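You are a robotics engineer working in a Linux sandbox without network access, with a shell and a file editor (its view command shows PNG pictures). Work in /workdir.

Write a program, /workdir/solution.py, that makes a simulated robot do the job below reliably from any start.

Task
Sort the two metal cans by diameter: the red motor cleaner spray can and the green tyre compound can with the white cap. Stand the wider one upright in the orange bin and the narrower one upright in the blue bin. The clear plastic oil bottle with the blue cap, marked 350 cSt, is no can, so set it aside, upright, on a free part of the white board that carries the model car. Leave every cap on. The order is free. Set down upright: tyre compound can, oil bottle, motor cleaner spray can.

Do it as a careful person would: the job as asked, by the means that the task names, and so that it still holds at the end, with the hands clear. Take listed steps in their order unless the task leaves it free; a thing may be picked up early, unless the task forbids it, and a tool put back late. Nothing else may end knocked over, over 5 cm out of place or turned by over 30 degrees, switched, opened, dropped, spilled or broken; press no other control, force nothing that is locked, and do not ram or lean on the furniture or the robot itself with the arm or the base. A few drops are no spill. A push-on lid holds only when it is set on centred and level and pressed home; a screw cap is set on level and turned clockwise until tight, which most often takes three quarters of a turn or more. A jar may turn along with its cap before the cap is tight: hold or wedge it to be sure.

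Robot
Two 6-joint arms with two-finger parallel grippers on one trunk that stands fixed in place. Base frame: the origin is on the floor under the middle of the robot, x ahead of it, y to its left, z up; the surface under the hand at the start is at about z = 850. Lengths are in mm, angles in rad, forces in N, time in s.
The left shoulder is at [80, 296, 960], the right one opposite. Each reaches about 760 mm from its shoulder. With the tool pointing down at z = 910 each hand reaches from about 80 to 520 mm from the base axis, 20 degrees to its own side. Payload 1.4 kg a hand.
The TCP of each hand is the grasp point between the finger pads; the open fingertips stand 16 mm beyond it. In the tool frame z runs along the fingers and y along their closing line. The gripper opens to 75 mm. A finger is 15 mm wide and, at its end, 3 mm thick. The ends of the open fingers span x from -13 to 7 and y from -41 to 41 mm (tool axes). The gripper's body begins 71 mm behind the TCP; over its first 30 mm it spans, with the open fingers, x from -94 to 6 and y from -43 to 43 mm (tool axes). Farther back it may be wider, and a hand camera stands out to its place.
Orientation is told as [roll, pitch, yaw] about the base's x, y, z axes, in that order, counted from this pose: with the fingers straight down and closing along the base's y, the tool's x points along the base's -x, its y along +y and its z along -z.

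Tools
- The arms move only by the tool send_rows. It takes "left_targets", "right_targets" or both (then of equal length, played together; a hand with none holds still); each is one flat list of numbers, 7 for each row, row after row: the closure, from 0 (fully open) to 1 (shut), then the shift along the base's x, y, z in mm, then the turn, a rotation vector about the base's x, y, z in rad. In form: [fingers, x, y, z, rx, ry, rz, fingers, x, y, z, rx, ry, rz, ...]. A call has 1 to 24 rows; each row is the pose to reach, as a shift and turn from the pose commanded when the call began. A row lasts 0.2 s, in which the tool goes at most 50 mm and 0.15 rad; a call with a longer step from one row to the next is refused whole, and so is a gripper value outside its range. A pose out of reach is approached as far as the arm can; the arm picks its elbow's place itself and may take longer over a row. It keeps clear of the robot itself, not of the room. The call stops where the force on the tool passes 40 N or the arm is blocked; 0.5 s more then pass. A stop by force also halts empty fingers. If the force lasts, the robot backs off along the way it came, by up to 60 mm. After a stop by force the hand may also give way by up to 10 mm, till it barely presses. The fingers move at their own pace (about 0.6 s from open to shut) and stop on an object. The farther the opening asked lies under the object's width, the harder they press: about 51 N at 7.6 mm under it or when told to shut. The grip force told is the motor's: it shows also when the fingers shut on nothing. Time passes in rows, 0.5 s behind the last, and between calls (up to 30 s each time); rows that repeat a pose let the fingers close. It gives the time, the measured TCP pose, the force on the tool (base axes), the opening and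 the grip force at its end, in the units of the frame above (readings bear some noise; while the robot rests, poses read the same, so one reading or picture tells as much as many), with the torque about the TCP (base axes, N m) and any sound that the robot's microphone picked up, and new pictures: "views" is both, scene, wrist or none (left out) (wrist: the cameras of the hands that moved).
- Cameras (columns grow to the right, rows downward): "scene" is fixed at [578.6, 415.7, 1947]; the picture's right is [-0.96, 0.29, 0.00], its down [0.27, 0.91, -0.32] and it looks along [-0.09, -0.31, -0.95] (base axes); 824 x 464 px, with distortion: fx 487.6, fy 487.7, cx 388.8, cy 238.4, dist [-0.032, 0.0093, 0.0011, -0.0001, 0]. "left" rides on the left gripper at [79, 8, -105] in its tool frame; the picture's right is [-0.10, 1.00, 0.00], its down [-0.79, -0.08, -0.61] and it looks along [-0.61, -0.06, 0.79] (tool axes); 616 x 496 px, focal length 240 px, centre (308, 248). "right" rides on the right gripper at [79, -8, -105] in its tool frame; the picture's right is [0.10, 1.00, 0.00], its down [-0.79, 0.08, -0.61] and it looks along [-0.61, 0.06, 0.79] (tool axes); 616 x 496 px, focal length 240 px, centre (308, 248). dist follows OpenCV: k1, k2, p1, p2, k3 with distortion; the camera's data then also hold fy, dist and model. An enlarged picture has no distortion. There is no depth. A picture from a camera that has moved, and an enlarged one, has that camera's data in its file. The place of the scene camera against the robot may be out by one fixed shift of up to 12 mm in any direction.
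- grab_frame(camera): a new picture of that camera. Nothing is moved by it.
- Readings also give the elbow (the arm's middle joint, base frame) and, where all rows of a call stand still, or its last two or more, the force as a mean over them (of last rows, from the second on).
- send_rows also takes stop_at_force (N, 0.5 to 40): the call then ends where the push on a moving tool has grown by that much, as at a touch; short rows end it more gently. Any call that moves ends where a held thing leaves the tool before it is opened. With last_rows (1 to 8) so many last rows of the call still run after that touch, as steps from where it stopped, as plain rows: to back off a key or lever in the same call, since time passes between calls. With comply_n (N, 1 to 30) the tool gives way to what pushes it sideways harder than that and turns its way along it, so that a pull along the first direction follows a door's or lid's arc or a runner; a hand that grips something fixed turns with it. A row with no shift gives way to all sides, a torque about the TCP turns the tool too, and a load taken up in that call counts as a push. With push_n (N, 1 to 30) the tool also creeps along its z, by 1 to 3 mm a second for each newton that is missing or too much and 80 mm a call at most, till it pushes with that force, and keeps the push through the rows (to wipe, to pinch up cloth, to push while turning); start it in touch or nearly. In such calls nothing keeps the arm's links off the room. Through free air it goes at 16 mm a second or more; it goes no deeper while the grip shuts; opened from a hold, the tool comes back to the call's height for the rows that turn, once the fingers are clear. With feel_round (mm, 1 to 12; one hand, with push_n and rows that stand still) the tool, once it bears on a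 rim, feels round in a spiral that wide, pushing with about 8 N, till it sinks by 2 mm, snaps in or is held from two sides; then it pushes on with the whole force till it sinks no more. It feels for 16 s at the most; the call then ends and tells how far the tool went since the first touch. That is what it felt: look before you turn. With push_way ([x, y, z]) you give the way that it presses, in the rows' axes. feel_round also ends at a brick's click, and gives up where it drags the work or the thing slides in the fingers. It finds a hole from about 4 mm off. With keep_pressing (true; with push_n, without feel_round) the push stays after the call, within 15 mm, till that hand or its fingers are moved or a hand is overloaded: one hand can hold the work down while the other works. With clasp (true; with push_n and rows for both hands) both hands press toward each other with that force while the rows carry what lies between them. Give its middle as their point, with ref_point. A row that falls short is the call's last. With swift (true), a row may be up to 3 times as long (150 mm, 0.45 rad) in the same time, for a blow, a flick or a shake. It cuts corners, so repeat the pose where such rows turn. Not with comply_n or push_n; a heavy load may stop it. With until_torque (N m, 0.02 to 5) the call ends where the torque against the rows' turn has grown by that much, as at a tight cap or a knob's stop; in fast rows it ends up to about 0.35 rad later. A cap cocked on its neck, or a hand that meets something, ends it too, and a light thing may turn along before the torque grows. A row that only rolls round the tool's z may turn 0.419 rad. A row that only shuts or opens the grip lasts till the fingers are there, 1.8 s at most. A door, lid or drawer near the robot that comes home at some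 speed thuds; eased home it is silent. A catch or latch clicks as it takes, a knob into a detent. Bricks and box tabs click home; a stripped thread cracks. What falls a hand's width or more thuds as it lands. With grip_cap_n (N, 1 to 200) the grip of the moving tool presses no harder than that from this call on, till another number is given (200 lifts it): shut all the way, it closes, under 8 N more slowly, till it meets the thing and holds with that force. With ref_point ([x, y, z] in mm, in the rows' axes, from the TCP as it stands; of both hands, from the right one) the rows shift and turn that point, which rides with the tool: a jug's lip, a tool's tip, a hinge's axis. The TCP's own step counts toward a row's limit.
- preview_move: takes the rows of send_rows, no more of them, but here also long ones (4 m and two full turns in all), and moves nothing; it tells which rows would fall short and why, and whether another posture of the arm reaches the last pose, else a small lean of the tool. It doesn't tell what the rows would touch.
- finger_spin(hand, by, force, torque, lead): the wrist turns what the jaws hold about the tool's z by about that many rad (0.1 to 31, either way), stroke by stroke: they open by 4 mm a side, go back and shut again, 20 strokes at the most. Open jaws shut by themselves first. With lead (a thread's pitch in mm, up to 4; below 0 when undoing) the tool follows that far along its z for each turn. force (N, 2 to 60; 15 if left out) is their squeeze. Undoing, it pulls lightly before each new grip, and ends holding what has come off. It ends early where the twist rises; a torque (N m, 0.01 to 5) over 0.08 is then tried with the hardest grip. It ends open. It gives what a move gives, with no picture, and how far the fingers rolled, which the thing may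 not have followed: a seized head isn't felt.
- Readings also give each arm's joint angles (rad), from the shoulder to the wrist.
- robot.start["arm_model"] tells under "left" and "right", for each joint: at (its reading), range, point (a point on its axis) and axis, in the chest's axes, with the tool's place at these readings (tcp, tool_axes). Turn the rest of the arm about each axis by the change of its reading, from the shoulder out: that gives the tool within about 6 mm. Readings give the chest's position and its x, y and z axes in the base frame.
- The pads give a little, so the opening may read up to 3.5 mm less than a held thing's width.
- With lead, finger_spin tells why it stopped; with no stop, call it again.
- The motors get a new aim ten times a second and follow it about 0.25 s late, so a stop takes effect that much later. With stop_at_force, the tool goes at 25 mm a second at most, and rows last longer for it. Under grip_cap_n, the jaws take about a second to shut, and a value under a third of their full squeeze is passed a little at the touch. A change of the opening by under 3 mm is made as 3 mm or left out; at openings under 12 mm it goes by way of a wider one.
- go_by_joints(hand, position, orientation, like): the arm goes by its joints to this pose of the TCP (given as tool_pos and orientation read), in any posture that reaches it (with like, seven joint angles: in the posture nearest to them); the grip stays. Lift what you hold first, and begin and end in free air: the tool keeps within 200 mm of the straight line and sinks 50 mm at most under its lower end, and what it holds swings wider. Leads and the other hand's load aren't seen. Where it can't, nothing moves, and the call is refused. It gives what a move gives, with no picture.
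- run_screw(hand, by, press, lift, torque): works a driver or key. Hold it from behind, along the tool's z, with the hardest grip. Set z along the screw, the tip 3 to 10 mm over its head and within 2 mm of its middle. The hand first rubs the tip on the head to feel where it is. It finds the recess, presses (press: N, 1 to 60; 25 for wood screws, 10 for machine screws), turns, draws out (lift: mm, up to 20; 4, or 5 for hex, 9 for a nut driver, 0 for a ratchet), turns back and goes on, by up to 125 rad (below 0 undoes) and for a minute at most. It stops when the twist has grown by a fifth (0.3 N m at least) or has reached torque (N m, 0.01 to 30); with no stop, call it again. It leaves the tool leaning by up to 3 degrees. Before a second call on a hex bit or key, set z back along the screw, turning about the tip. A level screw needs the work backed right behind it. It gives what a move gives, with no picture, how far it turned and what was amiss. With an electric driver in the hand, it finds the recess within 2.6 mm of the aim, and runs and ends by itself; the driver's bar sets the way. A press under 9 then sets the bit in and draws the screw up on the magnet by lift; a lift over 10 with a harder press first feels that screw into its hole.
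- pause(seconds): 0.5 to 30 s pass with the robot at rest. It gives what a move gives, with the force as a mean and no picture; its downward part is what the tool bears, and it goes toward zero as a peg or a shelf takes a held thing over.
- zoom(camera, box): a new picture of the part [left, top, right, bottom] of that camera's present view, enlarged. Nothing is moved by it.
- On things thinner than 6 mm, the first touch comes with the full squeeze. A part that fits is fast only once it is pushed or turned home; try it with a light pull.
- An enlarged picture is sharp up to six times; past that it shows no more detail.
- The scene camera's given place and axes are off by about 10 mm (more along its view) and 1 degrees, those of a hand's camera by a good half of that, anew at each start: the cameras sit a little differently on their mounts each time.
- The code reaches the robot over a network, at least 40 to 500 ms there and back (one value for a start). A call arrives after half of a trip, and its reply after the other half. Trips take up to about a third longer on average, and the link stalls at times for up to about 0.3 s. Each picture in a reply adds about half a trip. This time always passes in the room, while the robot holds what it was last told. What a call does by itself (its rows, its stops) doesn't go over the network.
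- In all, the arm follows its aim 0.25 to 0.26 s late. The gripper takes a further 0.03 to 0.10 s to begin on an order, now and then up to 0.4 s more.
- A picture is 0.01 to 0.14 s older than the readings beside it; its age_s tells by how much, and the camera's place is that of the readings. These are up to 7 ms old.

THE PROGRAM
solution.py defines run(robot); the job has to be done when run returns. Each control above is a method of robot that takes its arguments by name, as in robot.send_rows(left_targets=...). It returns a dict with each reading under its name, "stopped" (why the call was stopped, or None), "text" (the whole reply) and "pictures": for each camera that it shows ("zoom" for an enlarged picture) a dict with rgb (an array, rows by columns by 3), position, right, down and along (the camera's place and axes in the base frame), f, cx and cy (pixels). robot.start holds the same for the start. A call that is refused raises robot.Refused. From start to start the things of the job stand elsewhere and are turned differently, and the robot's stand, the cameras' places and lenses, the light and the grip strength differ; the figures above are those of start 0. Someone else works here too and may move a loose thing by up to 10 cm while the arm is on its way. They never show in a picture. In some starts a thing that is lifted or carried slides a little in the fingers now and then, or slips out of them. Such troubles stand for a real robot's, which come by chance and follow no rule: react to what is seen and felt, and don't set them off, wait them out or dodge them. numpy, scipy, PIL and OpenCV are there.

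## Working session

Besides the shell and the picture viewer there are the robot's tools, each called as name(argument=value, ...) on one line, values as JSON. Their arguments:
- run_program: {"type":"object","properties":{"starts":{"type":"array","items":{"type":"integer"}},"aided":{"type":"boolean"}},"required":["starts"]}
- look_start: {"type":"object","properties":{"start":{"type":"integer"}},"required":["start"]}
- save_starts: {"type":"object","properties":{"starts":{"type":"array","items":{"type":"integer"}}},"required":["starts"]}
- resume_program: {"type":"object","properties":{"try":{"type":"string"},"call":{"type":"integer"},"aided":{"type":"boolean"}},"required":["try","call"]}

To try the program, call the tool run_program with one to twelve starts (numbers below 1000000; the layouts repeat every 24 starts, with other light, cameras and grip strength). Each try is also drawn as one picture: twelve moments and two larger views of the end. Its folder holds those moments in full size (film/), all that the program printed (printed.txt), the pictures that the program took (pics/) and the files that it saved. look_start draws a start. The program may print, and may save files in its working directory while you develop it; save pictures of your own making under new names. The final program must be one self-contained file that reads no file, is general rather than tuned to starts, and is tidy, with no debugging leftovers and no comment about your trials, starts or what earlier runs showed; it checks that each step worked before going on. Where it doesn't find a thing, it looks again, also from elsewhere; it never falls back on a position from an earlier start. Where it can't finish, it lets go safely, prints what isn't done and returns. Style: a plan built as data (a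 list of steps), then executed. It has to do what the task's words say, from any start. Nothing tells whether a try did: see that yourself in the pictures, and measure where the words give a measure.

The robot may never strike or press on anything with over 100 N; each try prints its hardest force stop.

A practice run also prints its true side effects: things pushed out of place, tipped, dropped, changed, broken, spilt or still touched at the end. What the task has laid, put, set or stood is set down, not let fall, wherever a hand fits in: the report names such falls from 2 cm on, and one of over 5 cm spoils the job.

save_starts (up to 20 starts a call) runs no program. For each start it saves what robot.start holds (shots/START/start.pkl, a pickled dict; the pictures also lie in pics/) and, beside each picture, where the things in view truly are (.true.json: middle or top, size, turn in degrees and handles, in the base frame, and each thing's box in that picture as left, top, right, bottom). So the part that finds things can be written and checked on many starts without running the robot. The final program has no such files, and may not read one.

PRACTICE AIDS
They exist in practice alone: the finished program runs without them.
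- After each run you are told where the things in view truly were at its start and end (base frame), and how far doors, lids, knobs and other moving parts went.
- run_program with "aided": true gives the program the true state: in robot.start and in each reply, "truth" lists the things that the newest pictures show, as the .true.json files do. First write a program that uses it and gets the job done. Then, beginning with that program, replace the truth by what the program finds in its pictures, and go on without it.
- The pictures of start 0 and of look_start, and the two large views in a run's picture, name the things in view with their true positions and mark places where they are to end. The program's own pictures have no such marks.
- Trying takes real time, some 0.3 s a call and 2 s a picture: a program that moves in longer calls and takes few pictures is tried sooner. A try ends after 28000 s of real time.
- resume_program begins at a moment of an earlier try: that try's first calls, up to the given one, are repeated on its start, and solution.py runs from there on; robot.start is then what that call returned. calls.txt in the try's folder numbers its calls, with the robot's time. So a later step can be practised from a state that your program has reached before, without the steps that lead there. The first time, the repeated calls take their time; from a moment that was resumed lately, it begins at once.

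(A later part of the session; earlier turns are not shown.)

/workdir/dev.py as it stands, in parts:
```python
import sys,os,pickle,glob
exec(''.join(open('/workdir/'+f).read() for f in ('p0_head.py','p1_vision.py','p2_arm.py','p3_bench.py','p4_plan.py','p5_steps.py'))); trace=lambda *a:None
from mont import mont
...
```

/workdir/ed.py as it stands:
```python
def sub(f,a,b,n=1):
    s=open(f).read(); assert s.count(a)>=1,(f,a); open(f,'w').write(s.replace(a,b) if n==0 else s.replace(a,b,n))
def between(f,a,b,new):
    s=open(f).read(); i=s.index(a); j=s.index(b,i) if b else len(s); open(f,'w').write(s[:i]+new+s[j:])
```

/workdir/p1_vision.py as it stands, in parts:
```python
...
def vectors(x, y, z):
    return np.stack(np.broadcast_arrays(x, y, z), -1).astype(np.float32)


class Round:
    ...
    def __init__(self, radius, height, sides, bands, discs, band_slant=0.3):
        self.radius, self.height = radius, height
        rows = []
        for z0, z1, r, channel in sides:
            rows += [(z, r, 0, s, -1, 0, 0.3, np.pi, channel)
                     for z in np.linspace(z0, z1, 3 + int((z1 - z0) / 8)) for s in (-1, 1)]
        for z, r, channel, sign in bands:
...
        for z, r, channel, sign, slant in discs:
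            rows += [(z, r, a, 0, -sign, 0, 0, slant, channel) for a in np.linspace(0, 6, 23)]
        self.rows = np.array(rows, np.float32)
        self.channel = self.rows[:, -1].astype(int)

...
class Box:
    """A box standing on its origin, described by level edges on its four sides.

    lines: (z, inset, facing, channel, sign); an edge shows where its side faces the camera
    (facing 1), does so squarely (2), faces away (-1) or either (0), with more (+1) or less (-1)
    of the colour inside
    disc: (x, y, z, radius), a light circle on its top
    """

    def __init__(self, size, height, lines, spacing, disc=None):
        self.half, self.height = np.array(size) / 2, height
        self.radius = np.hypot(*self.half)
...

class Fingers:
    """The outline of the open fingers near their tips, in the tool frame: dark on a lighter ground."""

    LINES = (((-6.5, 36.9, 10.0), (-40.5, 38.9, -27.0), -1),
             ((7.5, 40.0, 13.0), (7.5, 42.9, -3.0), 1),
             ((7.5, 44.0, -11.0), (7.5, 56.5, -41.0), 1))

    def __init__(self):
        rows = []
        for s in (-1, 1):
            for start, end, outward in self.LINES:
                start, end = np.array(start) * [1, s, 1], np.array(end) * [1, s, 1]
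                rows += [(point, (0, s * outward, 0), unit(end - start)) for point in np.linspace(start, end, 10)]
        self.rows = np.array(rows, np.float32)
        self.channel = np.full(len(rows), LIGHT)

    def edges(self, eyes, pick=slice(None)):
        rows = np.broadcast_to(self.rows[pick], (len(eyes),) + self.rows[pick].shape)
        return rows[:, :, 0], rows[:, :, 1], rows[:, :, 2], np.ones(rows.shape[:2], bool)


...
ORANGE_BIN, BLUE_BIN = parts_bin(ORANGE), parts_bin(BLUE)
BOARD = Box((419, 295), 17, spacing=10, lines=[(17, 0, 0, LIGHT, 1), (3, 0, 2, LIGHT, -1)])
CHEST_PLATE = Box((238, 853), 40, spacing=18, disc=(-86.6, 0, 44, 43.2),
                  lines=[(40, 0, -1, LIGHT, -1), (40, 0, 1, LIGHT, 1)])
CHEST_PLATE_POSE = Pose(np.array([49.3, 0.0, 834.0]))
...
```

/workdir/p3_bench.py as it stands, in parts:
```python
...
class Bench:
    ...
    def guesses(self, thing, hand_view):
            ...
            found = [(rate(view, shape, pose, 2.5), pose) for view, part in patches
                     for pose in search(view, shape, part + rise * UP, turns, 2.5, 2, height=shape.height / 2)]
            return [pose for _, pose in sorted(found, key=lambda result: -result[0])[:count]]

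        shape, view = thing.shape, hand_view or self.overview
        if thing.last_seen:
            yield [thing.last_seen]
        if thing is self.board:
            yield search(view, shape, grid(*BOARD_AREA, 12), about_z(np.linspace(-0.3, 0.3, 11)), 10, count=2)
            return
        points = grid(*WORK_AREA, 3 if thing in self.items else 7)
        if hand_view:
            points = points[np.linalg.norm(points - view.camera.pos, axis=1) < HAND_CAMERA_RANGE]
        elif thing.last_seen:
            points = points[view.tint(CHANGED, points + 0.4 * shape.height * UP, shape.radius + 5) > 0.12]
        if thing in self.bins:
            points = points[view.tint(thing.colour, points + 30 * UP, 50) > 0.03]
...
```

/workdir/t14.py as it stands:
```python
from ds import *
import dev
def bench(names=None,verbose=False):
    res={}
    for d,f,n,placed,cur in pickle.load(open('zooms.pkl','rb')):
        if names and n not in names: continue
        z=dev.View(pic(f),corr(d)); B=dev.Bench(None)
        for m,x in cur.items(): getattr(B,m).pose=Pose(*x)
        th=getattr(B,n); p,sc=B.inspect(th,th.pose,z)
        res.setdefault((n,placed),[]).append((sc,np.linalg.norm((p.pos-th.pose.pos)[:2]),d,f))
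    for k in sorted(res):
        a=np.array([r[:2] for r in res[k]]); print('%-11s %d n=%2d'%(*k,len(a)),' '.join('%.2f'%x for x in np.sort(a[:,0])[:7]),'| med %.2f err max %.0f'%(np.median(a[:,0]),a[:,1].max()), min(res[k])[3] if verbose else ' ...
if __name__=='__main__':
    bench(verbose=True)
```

View /workdir/v/a.png

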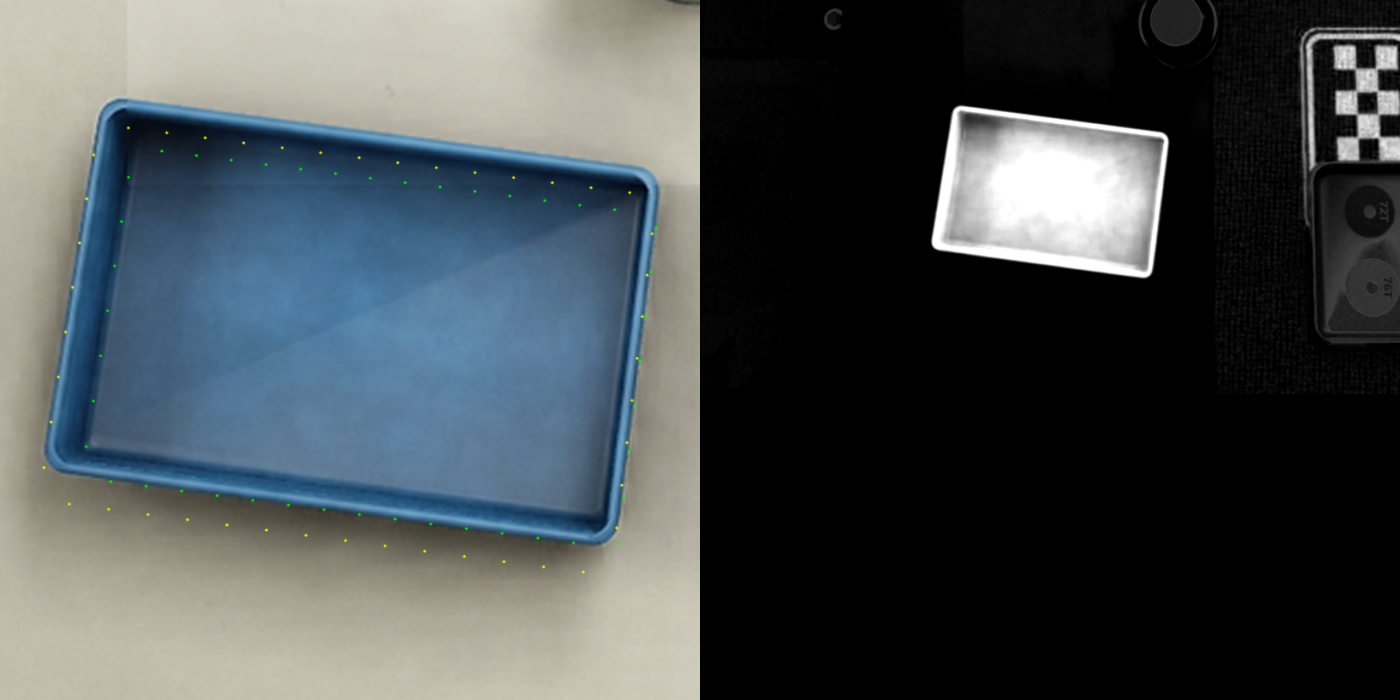

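```bash
cd /workdir && python3 - <<'E'
from ed import *
between('p1_vision.py','    lines: (z, inset, facing','class Fingers','''    lines: (z, inset, facing, slope, channel, sign); an edge shows where its side faces the camera
    (facing 1), faces away (-1) or either (0), seen at this slope from the vertical or more,
    with more (+1) or less (-1) of the colour inside
    disc: (x, y, z, radius), a light circle on its top
    """

    def __init__(self, size, height, lines, spacing, disc=None):
        self.half, self.height = np.array(size) / 2, height
        self.radius = np.hypot(*self.half)
        rows = []
        for z, inset, facing, slope, channel, sign in lines:
            half = self.half - inset
            for a, b in ((1, 0), (-1, 0), (0, 1), (0, -1)):
                reach = half[abs(a)] - 8
                rows += [(a * half[0] + abs(b) * t, b * half[1] + abs(a) * t, z, a, b, facing, slope, sign, channel)
                         for t in np.linspace(-reach, reach, int(2 * reach / spacing))]
        if disc:
            x, y, z, r = disc
            rows += [(x + r * np.cos(t), y + r * np.sin(t), z, np.cos(t), np.sin(t), 0, 0, 1, LIGHT)
                     for t in np.linspace(-1.9, 1.9, 50)]
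        self.rows = np.array(rows, np.float32)
        self.channel = self.rows[:, -1].astype(int)

    def edges(self, eyes, pick=slice(None)):
        x, y, z, a, b, facing, slope, sign, _ = self.rows[pick].T
        dx, dy, dz = eyes[:, :1] - x, eyes[:, 1:2] - y, eyes[:, 2:] - z
        seen = facing * (dx * a + dy * b) >= slope * dz
        rise = (self.height - z) / np.maximum(dz, 1)
        through_top = (np.abs(x + rise * dx) < self.half[0] - 4) & (np.abs(y + rise * dy) < self.half[1] - 4)
        seen &= (facing >= 0) | (z == self.height) | through_top
        x, a, b = (np.broadcast_to(part, seen.shape) for part in (x, a, b))
        return vectors(x, y, z), vectors(-a * sign, -b * sign, 0), vectors(-b, a, 0), seen


def parts_bin(colour):
    return Box((95, 150), 50, spacing=7, lines=[
        (50, 0, -1, 0, colour, 1), (0, 1, 1, 0, colour, 1), (50, 0, 1, 0.35, LIGHT, 1), (3, 4, -1, 0.35, LIGHT, 1)])


''')
sub('p1_vision.py','lines=[(17, 0, 0, LIGHT, 1), (3, 0, 2, LIGHT, -1)]','lines=[(17, 0, 0, 0, LIGHT, 1), (3, 0, 1, 0.55, LIGHT, -1)]')
sub('p1_vision.py','lines=[(40, 0, -1, LIGHT, -1), (40, 0, 1, LIGHT, 1)]','lines=[(40, 0, -1, 0, LIGHT, -1), (40, 0, 1, 0, LIGHT, 1)]')
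sub('p1_vision.py','(z, r, 0, s, -1, 0, 0.3, np.pi, channel)','(z, r, 0, s, -1, 0, 0.45, np.pi, channel)')
sub('p3_bench.py','11)), 10, count=2)','11)), 10, count=3)')
E
python3 t14.py | cut -c1-80; python3 t16.py
```

```text
blue_bin    0 n= 8 0.71 0.76 0.80 0.80 0.83 0.84 0.85 | med 0.81 err max 9 runs/
blue_bin    1 n= 3 0.76 0.80 0.82 | med 0.80 err max 6 runs/012_start17/pics/168
bottle      0 n= 8 0.65 0.65 0.70 0.73 0.75 0.75 0.75 | med 0.74 err max 7 runs/
bottle      1 n= 8 0.44 0.44 0.58 0.59 0.59 0.73 0.75 | med 0.59 err max 6 runs/
orange_bin  0 n= 8 0.76 0.77 0.79 0.80 0.82 0.85 0.86 | med 0.81 err max 7 runs/
orange_bin  1 n= 8 0.57 0.64 0.65 0.75 0.79 0.80 0.83 | med 0.77 err max 8 runs/
spray_can   0 n= 8 0.52 0.65 0.72 0.73 0.74 0.74 0.77 | med 0.73 err max 7 runs/
spray_can   1 n= 8 0.60 0.60 0.74 0.77 0.78 0.78 0.80 | med 0.78 err max 8 runs/
tyre_can    0 n= 3 0.49 0.58 0.77 | med 0.58 err max 10 runs/012_start17/pics/01
tyre_can    1 n= 3 0.67 0.69 0.69 | med 0.69 err max 6 runs/012_start14/pics/164
17 013 33s spr 0.66/0.27 tyr 0.49/0.22 bot 0.66/0.47 blu 0.80/0.43 ora 0.75/0.55 boa 0.64/0.51
15 013 28s spr 0.78/0.29 tyr 0.79/0.29 bot 0.75/0.34 blu 0.76/0.51 ora 0.76/0.56 boa 0.68/0.55
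12 013 30s spr 0.75/0.23 tyr 0.41/0.24 bot 0.75/0.46 blu 0.83/0.50 ora 0.86/0.51 boa 0.81/0.58
 1 013 29s spr 0.76/0.29 tyr 0.79/0.29 bot 0.74/0.48 blu 0.76/0.33 ora 0.81/0.44 boa 0.78/0.55
 9 012 18s spr 0.74/0.22 tyr 0.76/0.24 bot 0.75/0.24 blu 0.79/0.44 ora 0.86/0.54 boa 0.82/0.54
16 012 20s spr 0.53/0.21 tyr 0.63/0.29 bot 0.71/0.45 blu 0.85/0.00 ora 0.82/0.47 boa 0.69/0.53
14 012 17s spr 0.65/0.21 tyr 0.55/0.21 bot 0.70/0.27 blu 0.81/0.54 ora 0.85/0.53 boa 0.79/0.56
13 012 20s spr 0.78/0.23 tyr 0.75/0.17 bot 0.75/0.35 blu 0.84/0.00 ora 0.79/0.54 boa 0.68/0.62
 7 011 16s spr 0.64/0.27 tyr 0.76/0.21 bot 0.74/0.36 blu 0.76/0.52 ora 0.78/0.52 boa 0.74/0.52
 5 011 15s spr 0.65/0.28 tyr 0.74/0.25 bot 0.75/0.37 blu 0.87/0.49 ora 0.77/0.37 boa 0.88/0.56
 3 011 17s spr 0.78/0.19 tyr 0.81/0.12 bot 0.59/0.20 blu 0.76/0.50 ora 0.84/0.48 boa 0.67/0.53
 8 010 16s spr 0.72/0.14 tyr 0.71/0.17 bot 0.70/0.26 blu 0.79/0.45 ora 0.85/0.00 boa 0.68/0.54
 6 010 16s spr 0.69/0.32 tyr 0.79/0.25 bot 0.76/0.41 blu 0.87/0.54 ora 0.82/0.38 boa 0.78/0.55
 4 010 16s spr 0.57/0.21 tyr 0.62/0.18 bot 0.75/0.47 blu 0.84/0.00 ora 0.80/0.45 boa 0.81/0.61
 2 010 17s spr 0.79/0.21 tyr 0.80/0.30 bot 0.74/0.42 blu 0.83/0.00 ora 0.78/0.42 boa 0.79/0.59
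 0 008 17s spr 0.62/0.18 tyr 0.79/0.20 bot 0.57/0.45 blu 0.76/0.37 ora 0.86/0.55 boa 0.86/0.53
```

```bash
cd /workdir && wc -l p*.py && cat p0_head.py p1_vision.py
```

```text
   68 p0_head.py
  290 p1_vision.py
  276 p2_arm.py
  273 p3_bench.py
  175 p4_plan.py
  266 p5_steps.py
   83 p9_trace.py
   17 probe_touch.py
 1448 total
"""Sort two cans into bins by diameter and stand an oil bottle on the set-up board.

The scene camera maps the bench; each grasp and each set-down is then guided by the camera of
the hand that does it. Lengths are in mm, angles in rad, poses in the robot's base frame.
"""
from dataclasses import dataclass, field
from itertools import permutations

import cv2
import numpy as np
from scipy import ndimage
from scipy.spatial.distance import cdist
from scipy.spatial.transform import Rotation

TABLE = 850.0
UP = np.array([0.0, 0.0, 1.0])
DOWN = np.diag([-1.0, 1.0, -1.0])
SIDE = {"left": 1, "right": -1}


def turn(vector):
    return Rotation.from_rotvec(vector).as_matrix()


def turn_between(start, end):
    return Rotation.from_matrix(end @ start.T).as_rotvec()


def about_z(angle):
    return turn(np.multiply.outer(angle, UP))


def unit(vector):
    return vector / (np.linalg.norm(vector, axis=-1, keepdims=True) + 1e-9)


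def tipping(start, end):
    """The shortest turn that takes one direction to another."""
    axis = np.cross(start, end)
    return turn(unit(axis) * np.arctan2(np.linalg.norm(axis), start @ end))


def angle_between(first, second):
    return np.arccos(np.clip(unit(first) @ unit(second), -1, 1))


@dataclass
class Pose:
    pos: np.ndarray
    rot: np.ndarray = field(default_factory=lambda: np.eye(3))

    def __matmul__(self, other):
        return Pose(self.pos + self.rot @ other.pos, self.rot @ other.rot)

    def inverse(self):
        return Pose(-self.rot.T @ self.pos, self.rot.T)

    def apply(self, points):
        return self.pos + np.asarray(points) @ self.rot.T

    def shifted(self, shift):
        return Pose(self.pos + shift, self.rot)

    @property
    def axis(self):
        return self.rot[:, 2]


# ---------------------------------------------------------------- pictures and edge models

LIGHT, RED, ORANGE, BLUE, GREEN, YELLOW, HAZE, BARE, CHANGED = range(9)
CONTRAST = np.array([0.17, 0.12, 0.11, 0.12, 0.05, 0.1, 0.04])
WEAK_FIT, GOOD_FIT, SURE_FIT = 0.22, 0.34, 0.47


class View:
    """A picture as white-balanced colour channels, with its camera."""

    def __init__(self, picture, correction=None):
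        self.data = picture
        axes = np.column_stack([picture[name] for name in ("right", "down", "along")])
        self.camera = Pose(np.array(picture["position"], float), axes)
        if correction is not None:
            self.camera = correction @ self.camera
        rgb = cv2.GaussianBlur(picture["rgb"].astype(np.float32), (0, 0), 0.7)
        pixels = rgb[::4, ::4].reshape(-1, 3)
        plain = pixels[(pixels.min(1) > 50) & (pixels.max(1) < 248) & (np.ptp(pixels, axis=1) < 0.3 * pixels.max(1))]
        if len(plain) > 50:
            cast = np.median(plain / plain.sum(1, keepdims=True), axis=0)
            rgb = np.minimum(rgb * (cast.max() / cast), 255)
        r, g, b = np.moveaxis(rgb / np.percentile(rgb.mean(2), 85), 2, 0)
        light = (r + g + b) / 3
        bare = cv2.erode(np.minimum(np.minimum(r, g), b), np.ones((5, 5))) > 0.62
        self.channels = np.maximum(0, np.stack([
            light, r - g - np.clip(3 * (g - b), 0, g), np.minimum(r - g, 2 * (g - b)), b - r,
            np.minimum(g - r, 2 * (g - b) + 0.1), np.minimum(r, g) - b, 2 - light, bare, 0 * light])).astype(np.float32)
        self.size = np.array(rgb.shape[1::-1])

    def compare(self, earlier):
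        """Mark what differs from an earlier picture of the same camera."""
        self.channels[CHANGED] = np.abs(self.channels[:HAZE] - earlier.channels[:HAZE]).max(0) > 0.14

    def project(self, points):
        points = np.asarray(points)
        offsets = (points - self.camera.pos.astype(points.dtype)).reshape(-1, 3)
        x, y, depth = self.camera.rot.T.astype(points.dtype) @ offsets.T
        depth = np.maximum(depth, 1.0)
        x, y = x / depth, y / depth
        if "dist" in self.data:
            k1, k2, p1, p2, k3 = map(float, self.data["dist"])
            rr = np.minimum(x * x + y * y, 2.0)
            scale = 1 + rr * (k1 + rr * (k2 + rr * k3))
            x, y = (x * scale + 2 * p1 * x * y + p2 * (rr + 2 * x * x),
                    y * scale + 2 * p2 * x * y + p1 * (rr + 2 * y * y))
        fx, fy, cx, cy = (float(self.data.get(key, self.data["f"])) for key in ("f", "fy", "cx", "cy"))
        return np.stack([fx * x + cx - 0.5, fy * y + cy - 0.5], -1).reshape(*points.shape[:-1], 2)

    def contains(self, pixels):
        x, y = pixels[..., 0], pixels[..., 1]
        return (x > 2) & (y > 2) & (x < self.size[0] - 3) & (y < self.size[1] - 3)

    def sample(self, channel, pixels):
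        """The values of one channel, or of a channel for each point, at rows of pixels."""
        width, height = map(int, self.size)
        x = np.clip(pixels[..., 0], 0, width - 1).astype(np.float32)
        y = (np.clip(pixels[..., 1], 0, height - 1) + channel * height).astype(np.float32)
        return cv2.remap(self.channels.reshape(-1, width), x, y, cv2.INTER_LINEAR, borderMode=cv2.BORDER_REPLICATE)

    def tint(self, channel, points, extent):
        """How much of a colour shows within an extent of each point."""
        size = 1 + int(2 * extent * self.pixels_per_mm(np.array([450.0, 0.0, TABLE])))
        x, y = np.clip(self.project(points), 0, self.size - 1).astype(int).T
        return cv2.blur(self.channels[channel], (size, size))[y, x]

    def pixels_per_mm(self, point):
        return self.data["f"] / np.linalg.norm(point - self.camera.pos)


def vectors(x, y, z):
    return np.stack(np.broadcast_arrays(x, y, z), -1).astype(np.float32)


class Round:
    """A body of revolution, standing on its origin, described by the edges that it shows.

    sides: (z0, z1, radius, channel), stretches of the outline that have this colour inside
    bands: (z, radius, channel, sign), rings where the colour begins (+1) or ends (-1) going up
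    discs: (z, radius, channel, sign, slant), circles with more (+1) or less (-1) of the colour
    inside, which show while the view slants from the axis by less than this
    band_slant: the slant from which on the bands show
    """

    def __init__(self, radius, height, sides, bands, discs, band_slant=0.3):
        self.radius, self.height = radius, height
        rows = []
        for z0, z1, r, channel in sides:
            rows += [(z, r, 0, s, -1, 0, 0.45, np.pi, channel)
                     for z in np.linspace(z0, z1, 3 + int((z1 - z0) / 8)) for s in (-1, 1)]
        for z, r, channel, sign in bands:
            rows += [(z, r, 0, s, 0, sign, band_slant, np.pi, channel) for s in np.linspace(-0.75, 0.75, 13)]
        for z, r, channel, sign, slant in discs:
            rows += [(z, r, a, 0, -sign, 0, 0, slant, channel) for a in np.linspace(0, 6, 23)]
        self.rows = np.array(rows, np.float32)
        self.channel = self.rows[:, -1].astype(int)

    def edges(self, eyes, pick=slice(None)):
        """Points, directions toward more colour, tangents and visibility, seen from each eye."""
        z, r, fixed, share, outward, upward, least, most, _ = self.rows[pick].T
        away = np.hypot(eyes[:, :1], eyes[:, 1:2]) + 1e-3
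        angle = np.arctan2(eyes[:, 1:2], eyes[:, :1]) + fixed + share * np.arccos(np.minimum(r / away, 1))
        cos, sin = np.cos(angle), np.sin(angle)
        side, slant = np.abs(share) == 1, np.arctan2(away, eyes[:, 2:] - z)
        upward = upward * np.maximum(1, 0.5 * (least < 0.3) / np.maximum(slant, 0.08))
        return (vectors(r * cos, r * sin, z), vectors(outward * cos, outward * sin, upward),
                vectors(-sin * ~side, cos * ~side, side), (slant >= least) & (slant < most))


class Box:
    """A box standing on its origin, described by level edges on its four sides.

    lines: (z, inset, facing, slope, channel, sign); an edge shows where its side faces the camera
    (facing 1), faces away (-1) or either (0), seen at this slope from the vertical or more,
    with more (+1) or less (-1) of the colour inside
    disc: (x, y, z, radius), a light circle on its top
    """

    def __init__(self, size, height, lines, spacing, disc=None):
        self.half, self.height = np.array(size) / 2, height
        self.radius = np.hypot(*self.half)
        rows = []
        for z, inset, facing, slope, channel, sign in lines:
            half = self.half - inset
            for a, b in ((1, 0), (-1, 0), (0, 1), (0, -1)):
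                reach = half[abs(a)] - 8
                rows += [(a * half[0] + abs(b) * t, b * half[1] + abs(a) * t, z, a, b, facing, slope, sign, channel)
                         for t in np.linspace(-reach, reach, int(2 * reach / spacing))]
        if disc:
            x, y, z, r = disc
            rows += [(x + r * np.cos(t), y + r * np.sin(t), z, np.cos(t), np.sin(t), 0, 0, 1, LIGHT)
                     for t in np.linspace(-1.9, 1.9, 50)]
        self.rows = np.array(rows, np.float32)
        self.channel = self.rows[:, -1].astype(int)

    def edges(self, eyes, pick=slice(None)):
        x, y, z, a, b, facing, slope, sign, _ = self.rows[pick].T
        dx, dy, dz = eyes[:, :1] - x, eyes[:, 1:2] - y, eyes[:, 2:] - z
        seen = facing * (dx * a + dy * b) >= slope * dz
        rise = (self.height - z) / np.maximum(dz, 1)
        through_top = (np.abs(x + rise * dx) < self.half[0] - 4) & (np.abs(y + rise * dy) < self.half[1] - 4)
        seen &= (facing >= 0) | (z == self.height) | through_top
        x, a, b = (np.broadcast_to(part, seen.shape) for part in (x, a, b))
        return vectors(x, y, z), vectors(-a * sign, -b * sign, 0), vectors(-b, a, 0), seen


def parts_bin(colour):
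    return Box((95, 150), 50, spacing=7, lines=[
        (50, 0, -1, 0, colour, 1), (0, 1, 1, 0, colour, 1), (50, 0, 1, 0.35, LIGHT, 1), (3, 4, -1, 0.35, LIGHT, 1)])


class Fingers:
    """The outline of the open fingers near their tips, in the tool frame: dark on a lighter ground."""

    LINES = (((-6.5, 36.9, 10.0), (-40.5, 38.9, -27.0), -1),
             ((7.5, 40.0, 13.0), (7.5, 42.9, -3.0), 1),
             ((7.5, 44.0, -11.0), (7.5, 56.5, -41.0), 1))

    def __init__(self):
        rows = []
        for s in (-1, 1):
            for start, end, outward in self.LINES:
                start, end = np.array(start) * [1, s, 1], np.array(end) * [1, s, 1]
                rows += [(point, (0, s * outward, 0), unit(end - start)) for point in np.linspace(start, end, 10)]
        self.rows = np.array(rows, np.float32)
        self.channel = np.full(len(rows), LIGHT)

    def edges(self, eyes, pick=slice(None)):
        rows = np.broadcast_to(self.rows[pick], (len(eyes),) + self.rows[pick].shape)
        return rows[:, :, 0], rows[:, :, 1], rows[:, :, 2], np.ones(rows.shape[:2], bool)


def placed_edges(view, shape, positions, rotations, hidden=None, pick=slice(None)):
    """A shape's edges at many poses, in the base frame, and which of them the picture shows."""
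    eyes = np.einsum("kji,kj->ki", rotations, view.camera.pos - positions).astype(np.float32)
    *local, seen = shape.edges(eyes, pick)
    turns = np.ascontiguousarray(rotations.transpose(0, 2, 1), np.float32)
    points, inward, tangents = (part @ turns for part in local)
    points = points + positions[:, None].astype(np.float32)
    seen = seen & view.contains(view.project(points))
    if hidden is not None:
        seen &= ~hidden(points)
    return points, inward, tangents, seen


def match(view, shape, positions, rotations, width, hidden=None, pick=slice(None)):
    """How well each pose agrees with the picture, up to 1, by the contrast across its edges."""
    channel = shape.channel[pick]
    doubt = len(channel) * min(0.08, 9 / len(shape.channel))
    scores = []
    for i in range(0, len(positions), 500):
        points, inward, _, seen = placed_edges(view, shape, positions[i:i + 500], rotations[i:i + 500], hidden, pick)
        inside, outside = (view.sample(channel, view.project(points + s * float(width) * inward)) for s in (1, -1))
        agreement = np.tanh((inside - outside) / CONTRAST[channel]) * seen
        scores.append(agreement.sum(1) / (seen.sum(1) + doubt))
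    return np.concatenate(scores)


def rate(view, shape, pose, width, hidden=None):
    return match(view, shape, pose.pos[None], pose.rot[None], width, hidden)[0]


def search(view, shape, points, rotations, width, count=1, hidden=None, height=0.0):
    """The best few poses, well apart, out of every point combined with every rotation.

    The points are those of the shape's axis at the given height.
    """
    if not len(points):
        return []
    rotations = np.reshape(rotations, (-1, 3, 3))
    points, rotations = np.repeat(points, len(rotations), 0), np.tile(rotations, (len(points), 1, 1))
    positions = points - height * rotations[:, :, 2]
    if len(positions) > 4000:
        rough = match(view, shape, positions, rotations, width, hidden, slice(None, None, 4))
        keep = np.argsort(-rough)[:2500]
        positions, rotations = positions[keep], rotations[keep]
    scores = match(view, shape, positions, rotations, width, hidden)
    found = []
    while len(found) < count and np.isfinite(scores.max()):
        best = scores.argmax()
        found.append(Pose(positions[best], rotations[best]))
        scores[np.linalg.norm(positions - positions[best], axis=1) < 30] = -np.inf
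    return found


def fit(view, shape, pose, slack, hidden=None, prior=None, pivot=None, reaches=(8, 6, 4, 3, 2, 1.5)):
    """Refine a pose by drawing its edges onto those of the picture; gives the pose and its score.

    slack: how far the pose may be from the prior, as three shifts and three turns about the pivot
    """
    prior = prior or pose
    anchor = np.zeros(3) if pivot is None else prior.inverse().apply(pivot)
    stiffness = np.diag(1 / np.square(np.maximum(slack, 1e-4)))
    for reach in reaches:
        points, inward, tangents, seen = (
            part[0] for part in placed_edges(view, shape, pose.pos[None], pose.rot[None], hidden))
        points, inward, tangents = (part[seen].astype(float) for part in (points, inward, tangents))
        channel = shape.channel[seen]
        if len(points) < 8:
            return pose, 0.0
        pixels = view.project(points)
        normals = unit(view.project(points + tangents) - pixels)[:, ::-1] * [1, -1]
        normals *= np.sign(((view.project(points + inward) - pixels) * normals).sum(1))[:, None]
        span = max(2.0, reach * view.pixels_per_mm(points.mean(0)))
        steps = np.linspace(-span, span, 41)
        lines = pixels[:, None] + steps[:, None] * normals[:, None]
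        rise = (view.sample(channel[:, None], lines + 1.2 * normals[:, None])
                - view.sample(channel[:, None], lines - 1.2 * normals[:, None]))
        best = (rise * (1 - 0.4 * (steps / span) ** 2)).argmax(1)
        strength = np.clip(rise[np.arange(len(best)), best] / (0.6 * CONTRAST[channel]), 0, 1) ** 2
        strength *= (best > 0) & (best < len(steps) - 1)
        centre = pose.apply(anchor)
        by_shift = np.stack([((view.project(points + e) - pixels) * normals).sum(1) for e in np.eye(3)], 1)
        jacobian = np.hstack([by_shift, np.cross(points - centre, by_shift)])
        offset = np.r_[centre - prior.apply(anchor), turn_between(prior.rot, pose.rot)]
        change = np.zeros(6)
        for tolerance in (span, span / 2, span / 4, span / 4):
            weights = strength / (1 + ((steps[best] - jacobian @ change) / max(tolerance, 0.7)) ** 2) ** 2 / 2
            change = np.linalg.solve((jacobian.T * weights) @ jacobian + stiffness,
                                     (jacobian.T * weights) @ steps[best] - stiffness @ offset)
        rot = turn(change[3:]) @ pose.rot
        pose = Pose(centre + change[:3] - rot @ anchor, rot)
    return pose, rate(view, shape, pose, max(2.0, 2 / view.pixels_per_mm(pose.pos)), hidden)


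def grid(low, high, step):
    """Points between two corners, at most one step apart."""
    axes = [np.linspace(a, b, 1 + int(np.ceil((b - a) / step))) for a, b in zip(low, high)]
    return np.stack(np.meshgrid(*axes), -1).reshape(-1, 3)


SPRAY_CAN = Round(33, 193, sides=[(8, 62, 32.4, RED), (114, 149, 32.4, RED)],
                  bands=[(4.2, 32.4, RED, 1), (66.8, 32.4, RED, -1), (110, 32.4, RED, 1), (154.2, 32.4, RED, -1)],
                  discs=[(159, 30, LIGHT, -1, 0.45), (177, 16.5, LIGHT, 1, 0.42)], band_slant=0.09)
TYRE_CAN = Round(26, 94, sides=[(13, 46, 25.8, GREEN), (56, 65, 25.8, GREEN)],
                 bands=[(7.2, 25.8, LIGHT, 1), (9.8, 25.8, YELLOW, -1), (49.5, 25.8, YELLOW, 1),
                        (52.5, 25.8, LIGHT, -1), (68.3, 25.8, LIGHT, 1), (68.3, 25.8, GREEN, -1)],
                 discs=[(93, 17.5, LIGHT, 1, 0.7), (71, 24, LIGHT, -1, 0.33)])
OIL_BOTTLE = Round(18.5, 113, sides=[(60.5, 68.5, 18, BLUE), (99, 110, 12.7, BLUE)],
                   bands=[(15, 18, YELLOW, -1), (58.6, 18, BLUE, 1), (70.5, 18, BLUE, -1), (97, 12.7, BLUE, 1)],
                   discs=[(112.6, 12.7, BLUE, 1, 0.7)])
CLEAR_CUP = Round(24, 58, sides=[], bands=[], discs=[(58, 23.5, HAZE, 1, 0.8)])
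ORANGE_BIN, BLUE_BIN = parts_bin(ORANGE), parts_bin(BLUE)
BOARD = Box((419, 295), 17, spacing=10, lines=[(17, 0, 0, 0, LIGHT, 1), (3, 0, 1, 0.55, LIGHT, -1)])
CHEST_PLATE = Box((238, 853), 40, spacing=18, disc=(-86.6, 0, 44, 43.2),
                  lines=[(40, 0, -1, 0, LIGHT, -1), (40, 0, 1, 0, LIGHT, 1)])
CHEST_PLATE_POSE = Pose(np.array([49.3, 0.0, 834.0]))
FINGERS = Fingers()
```

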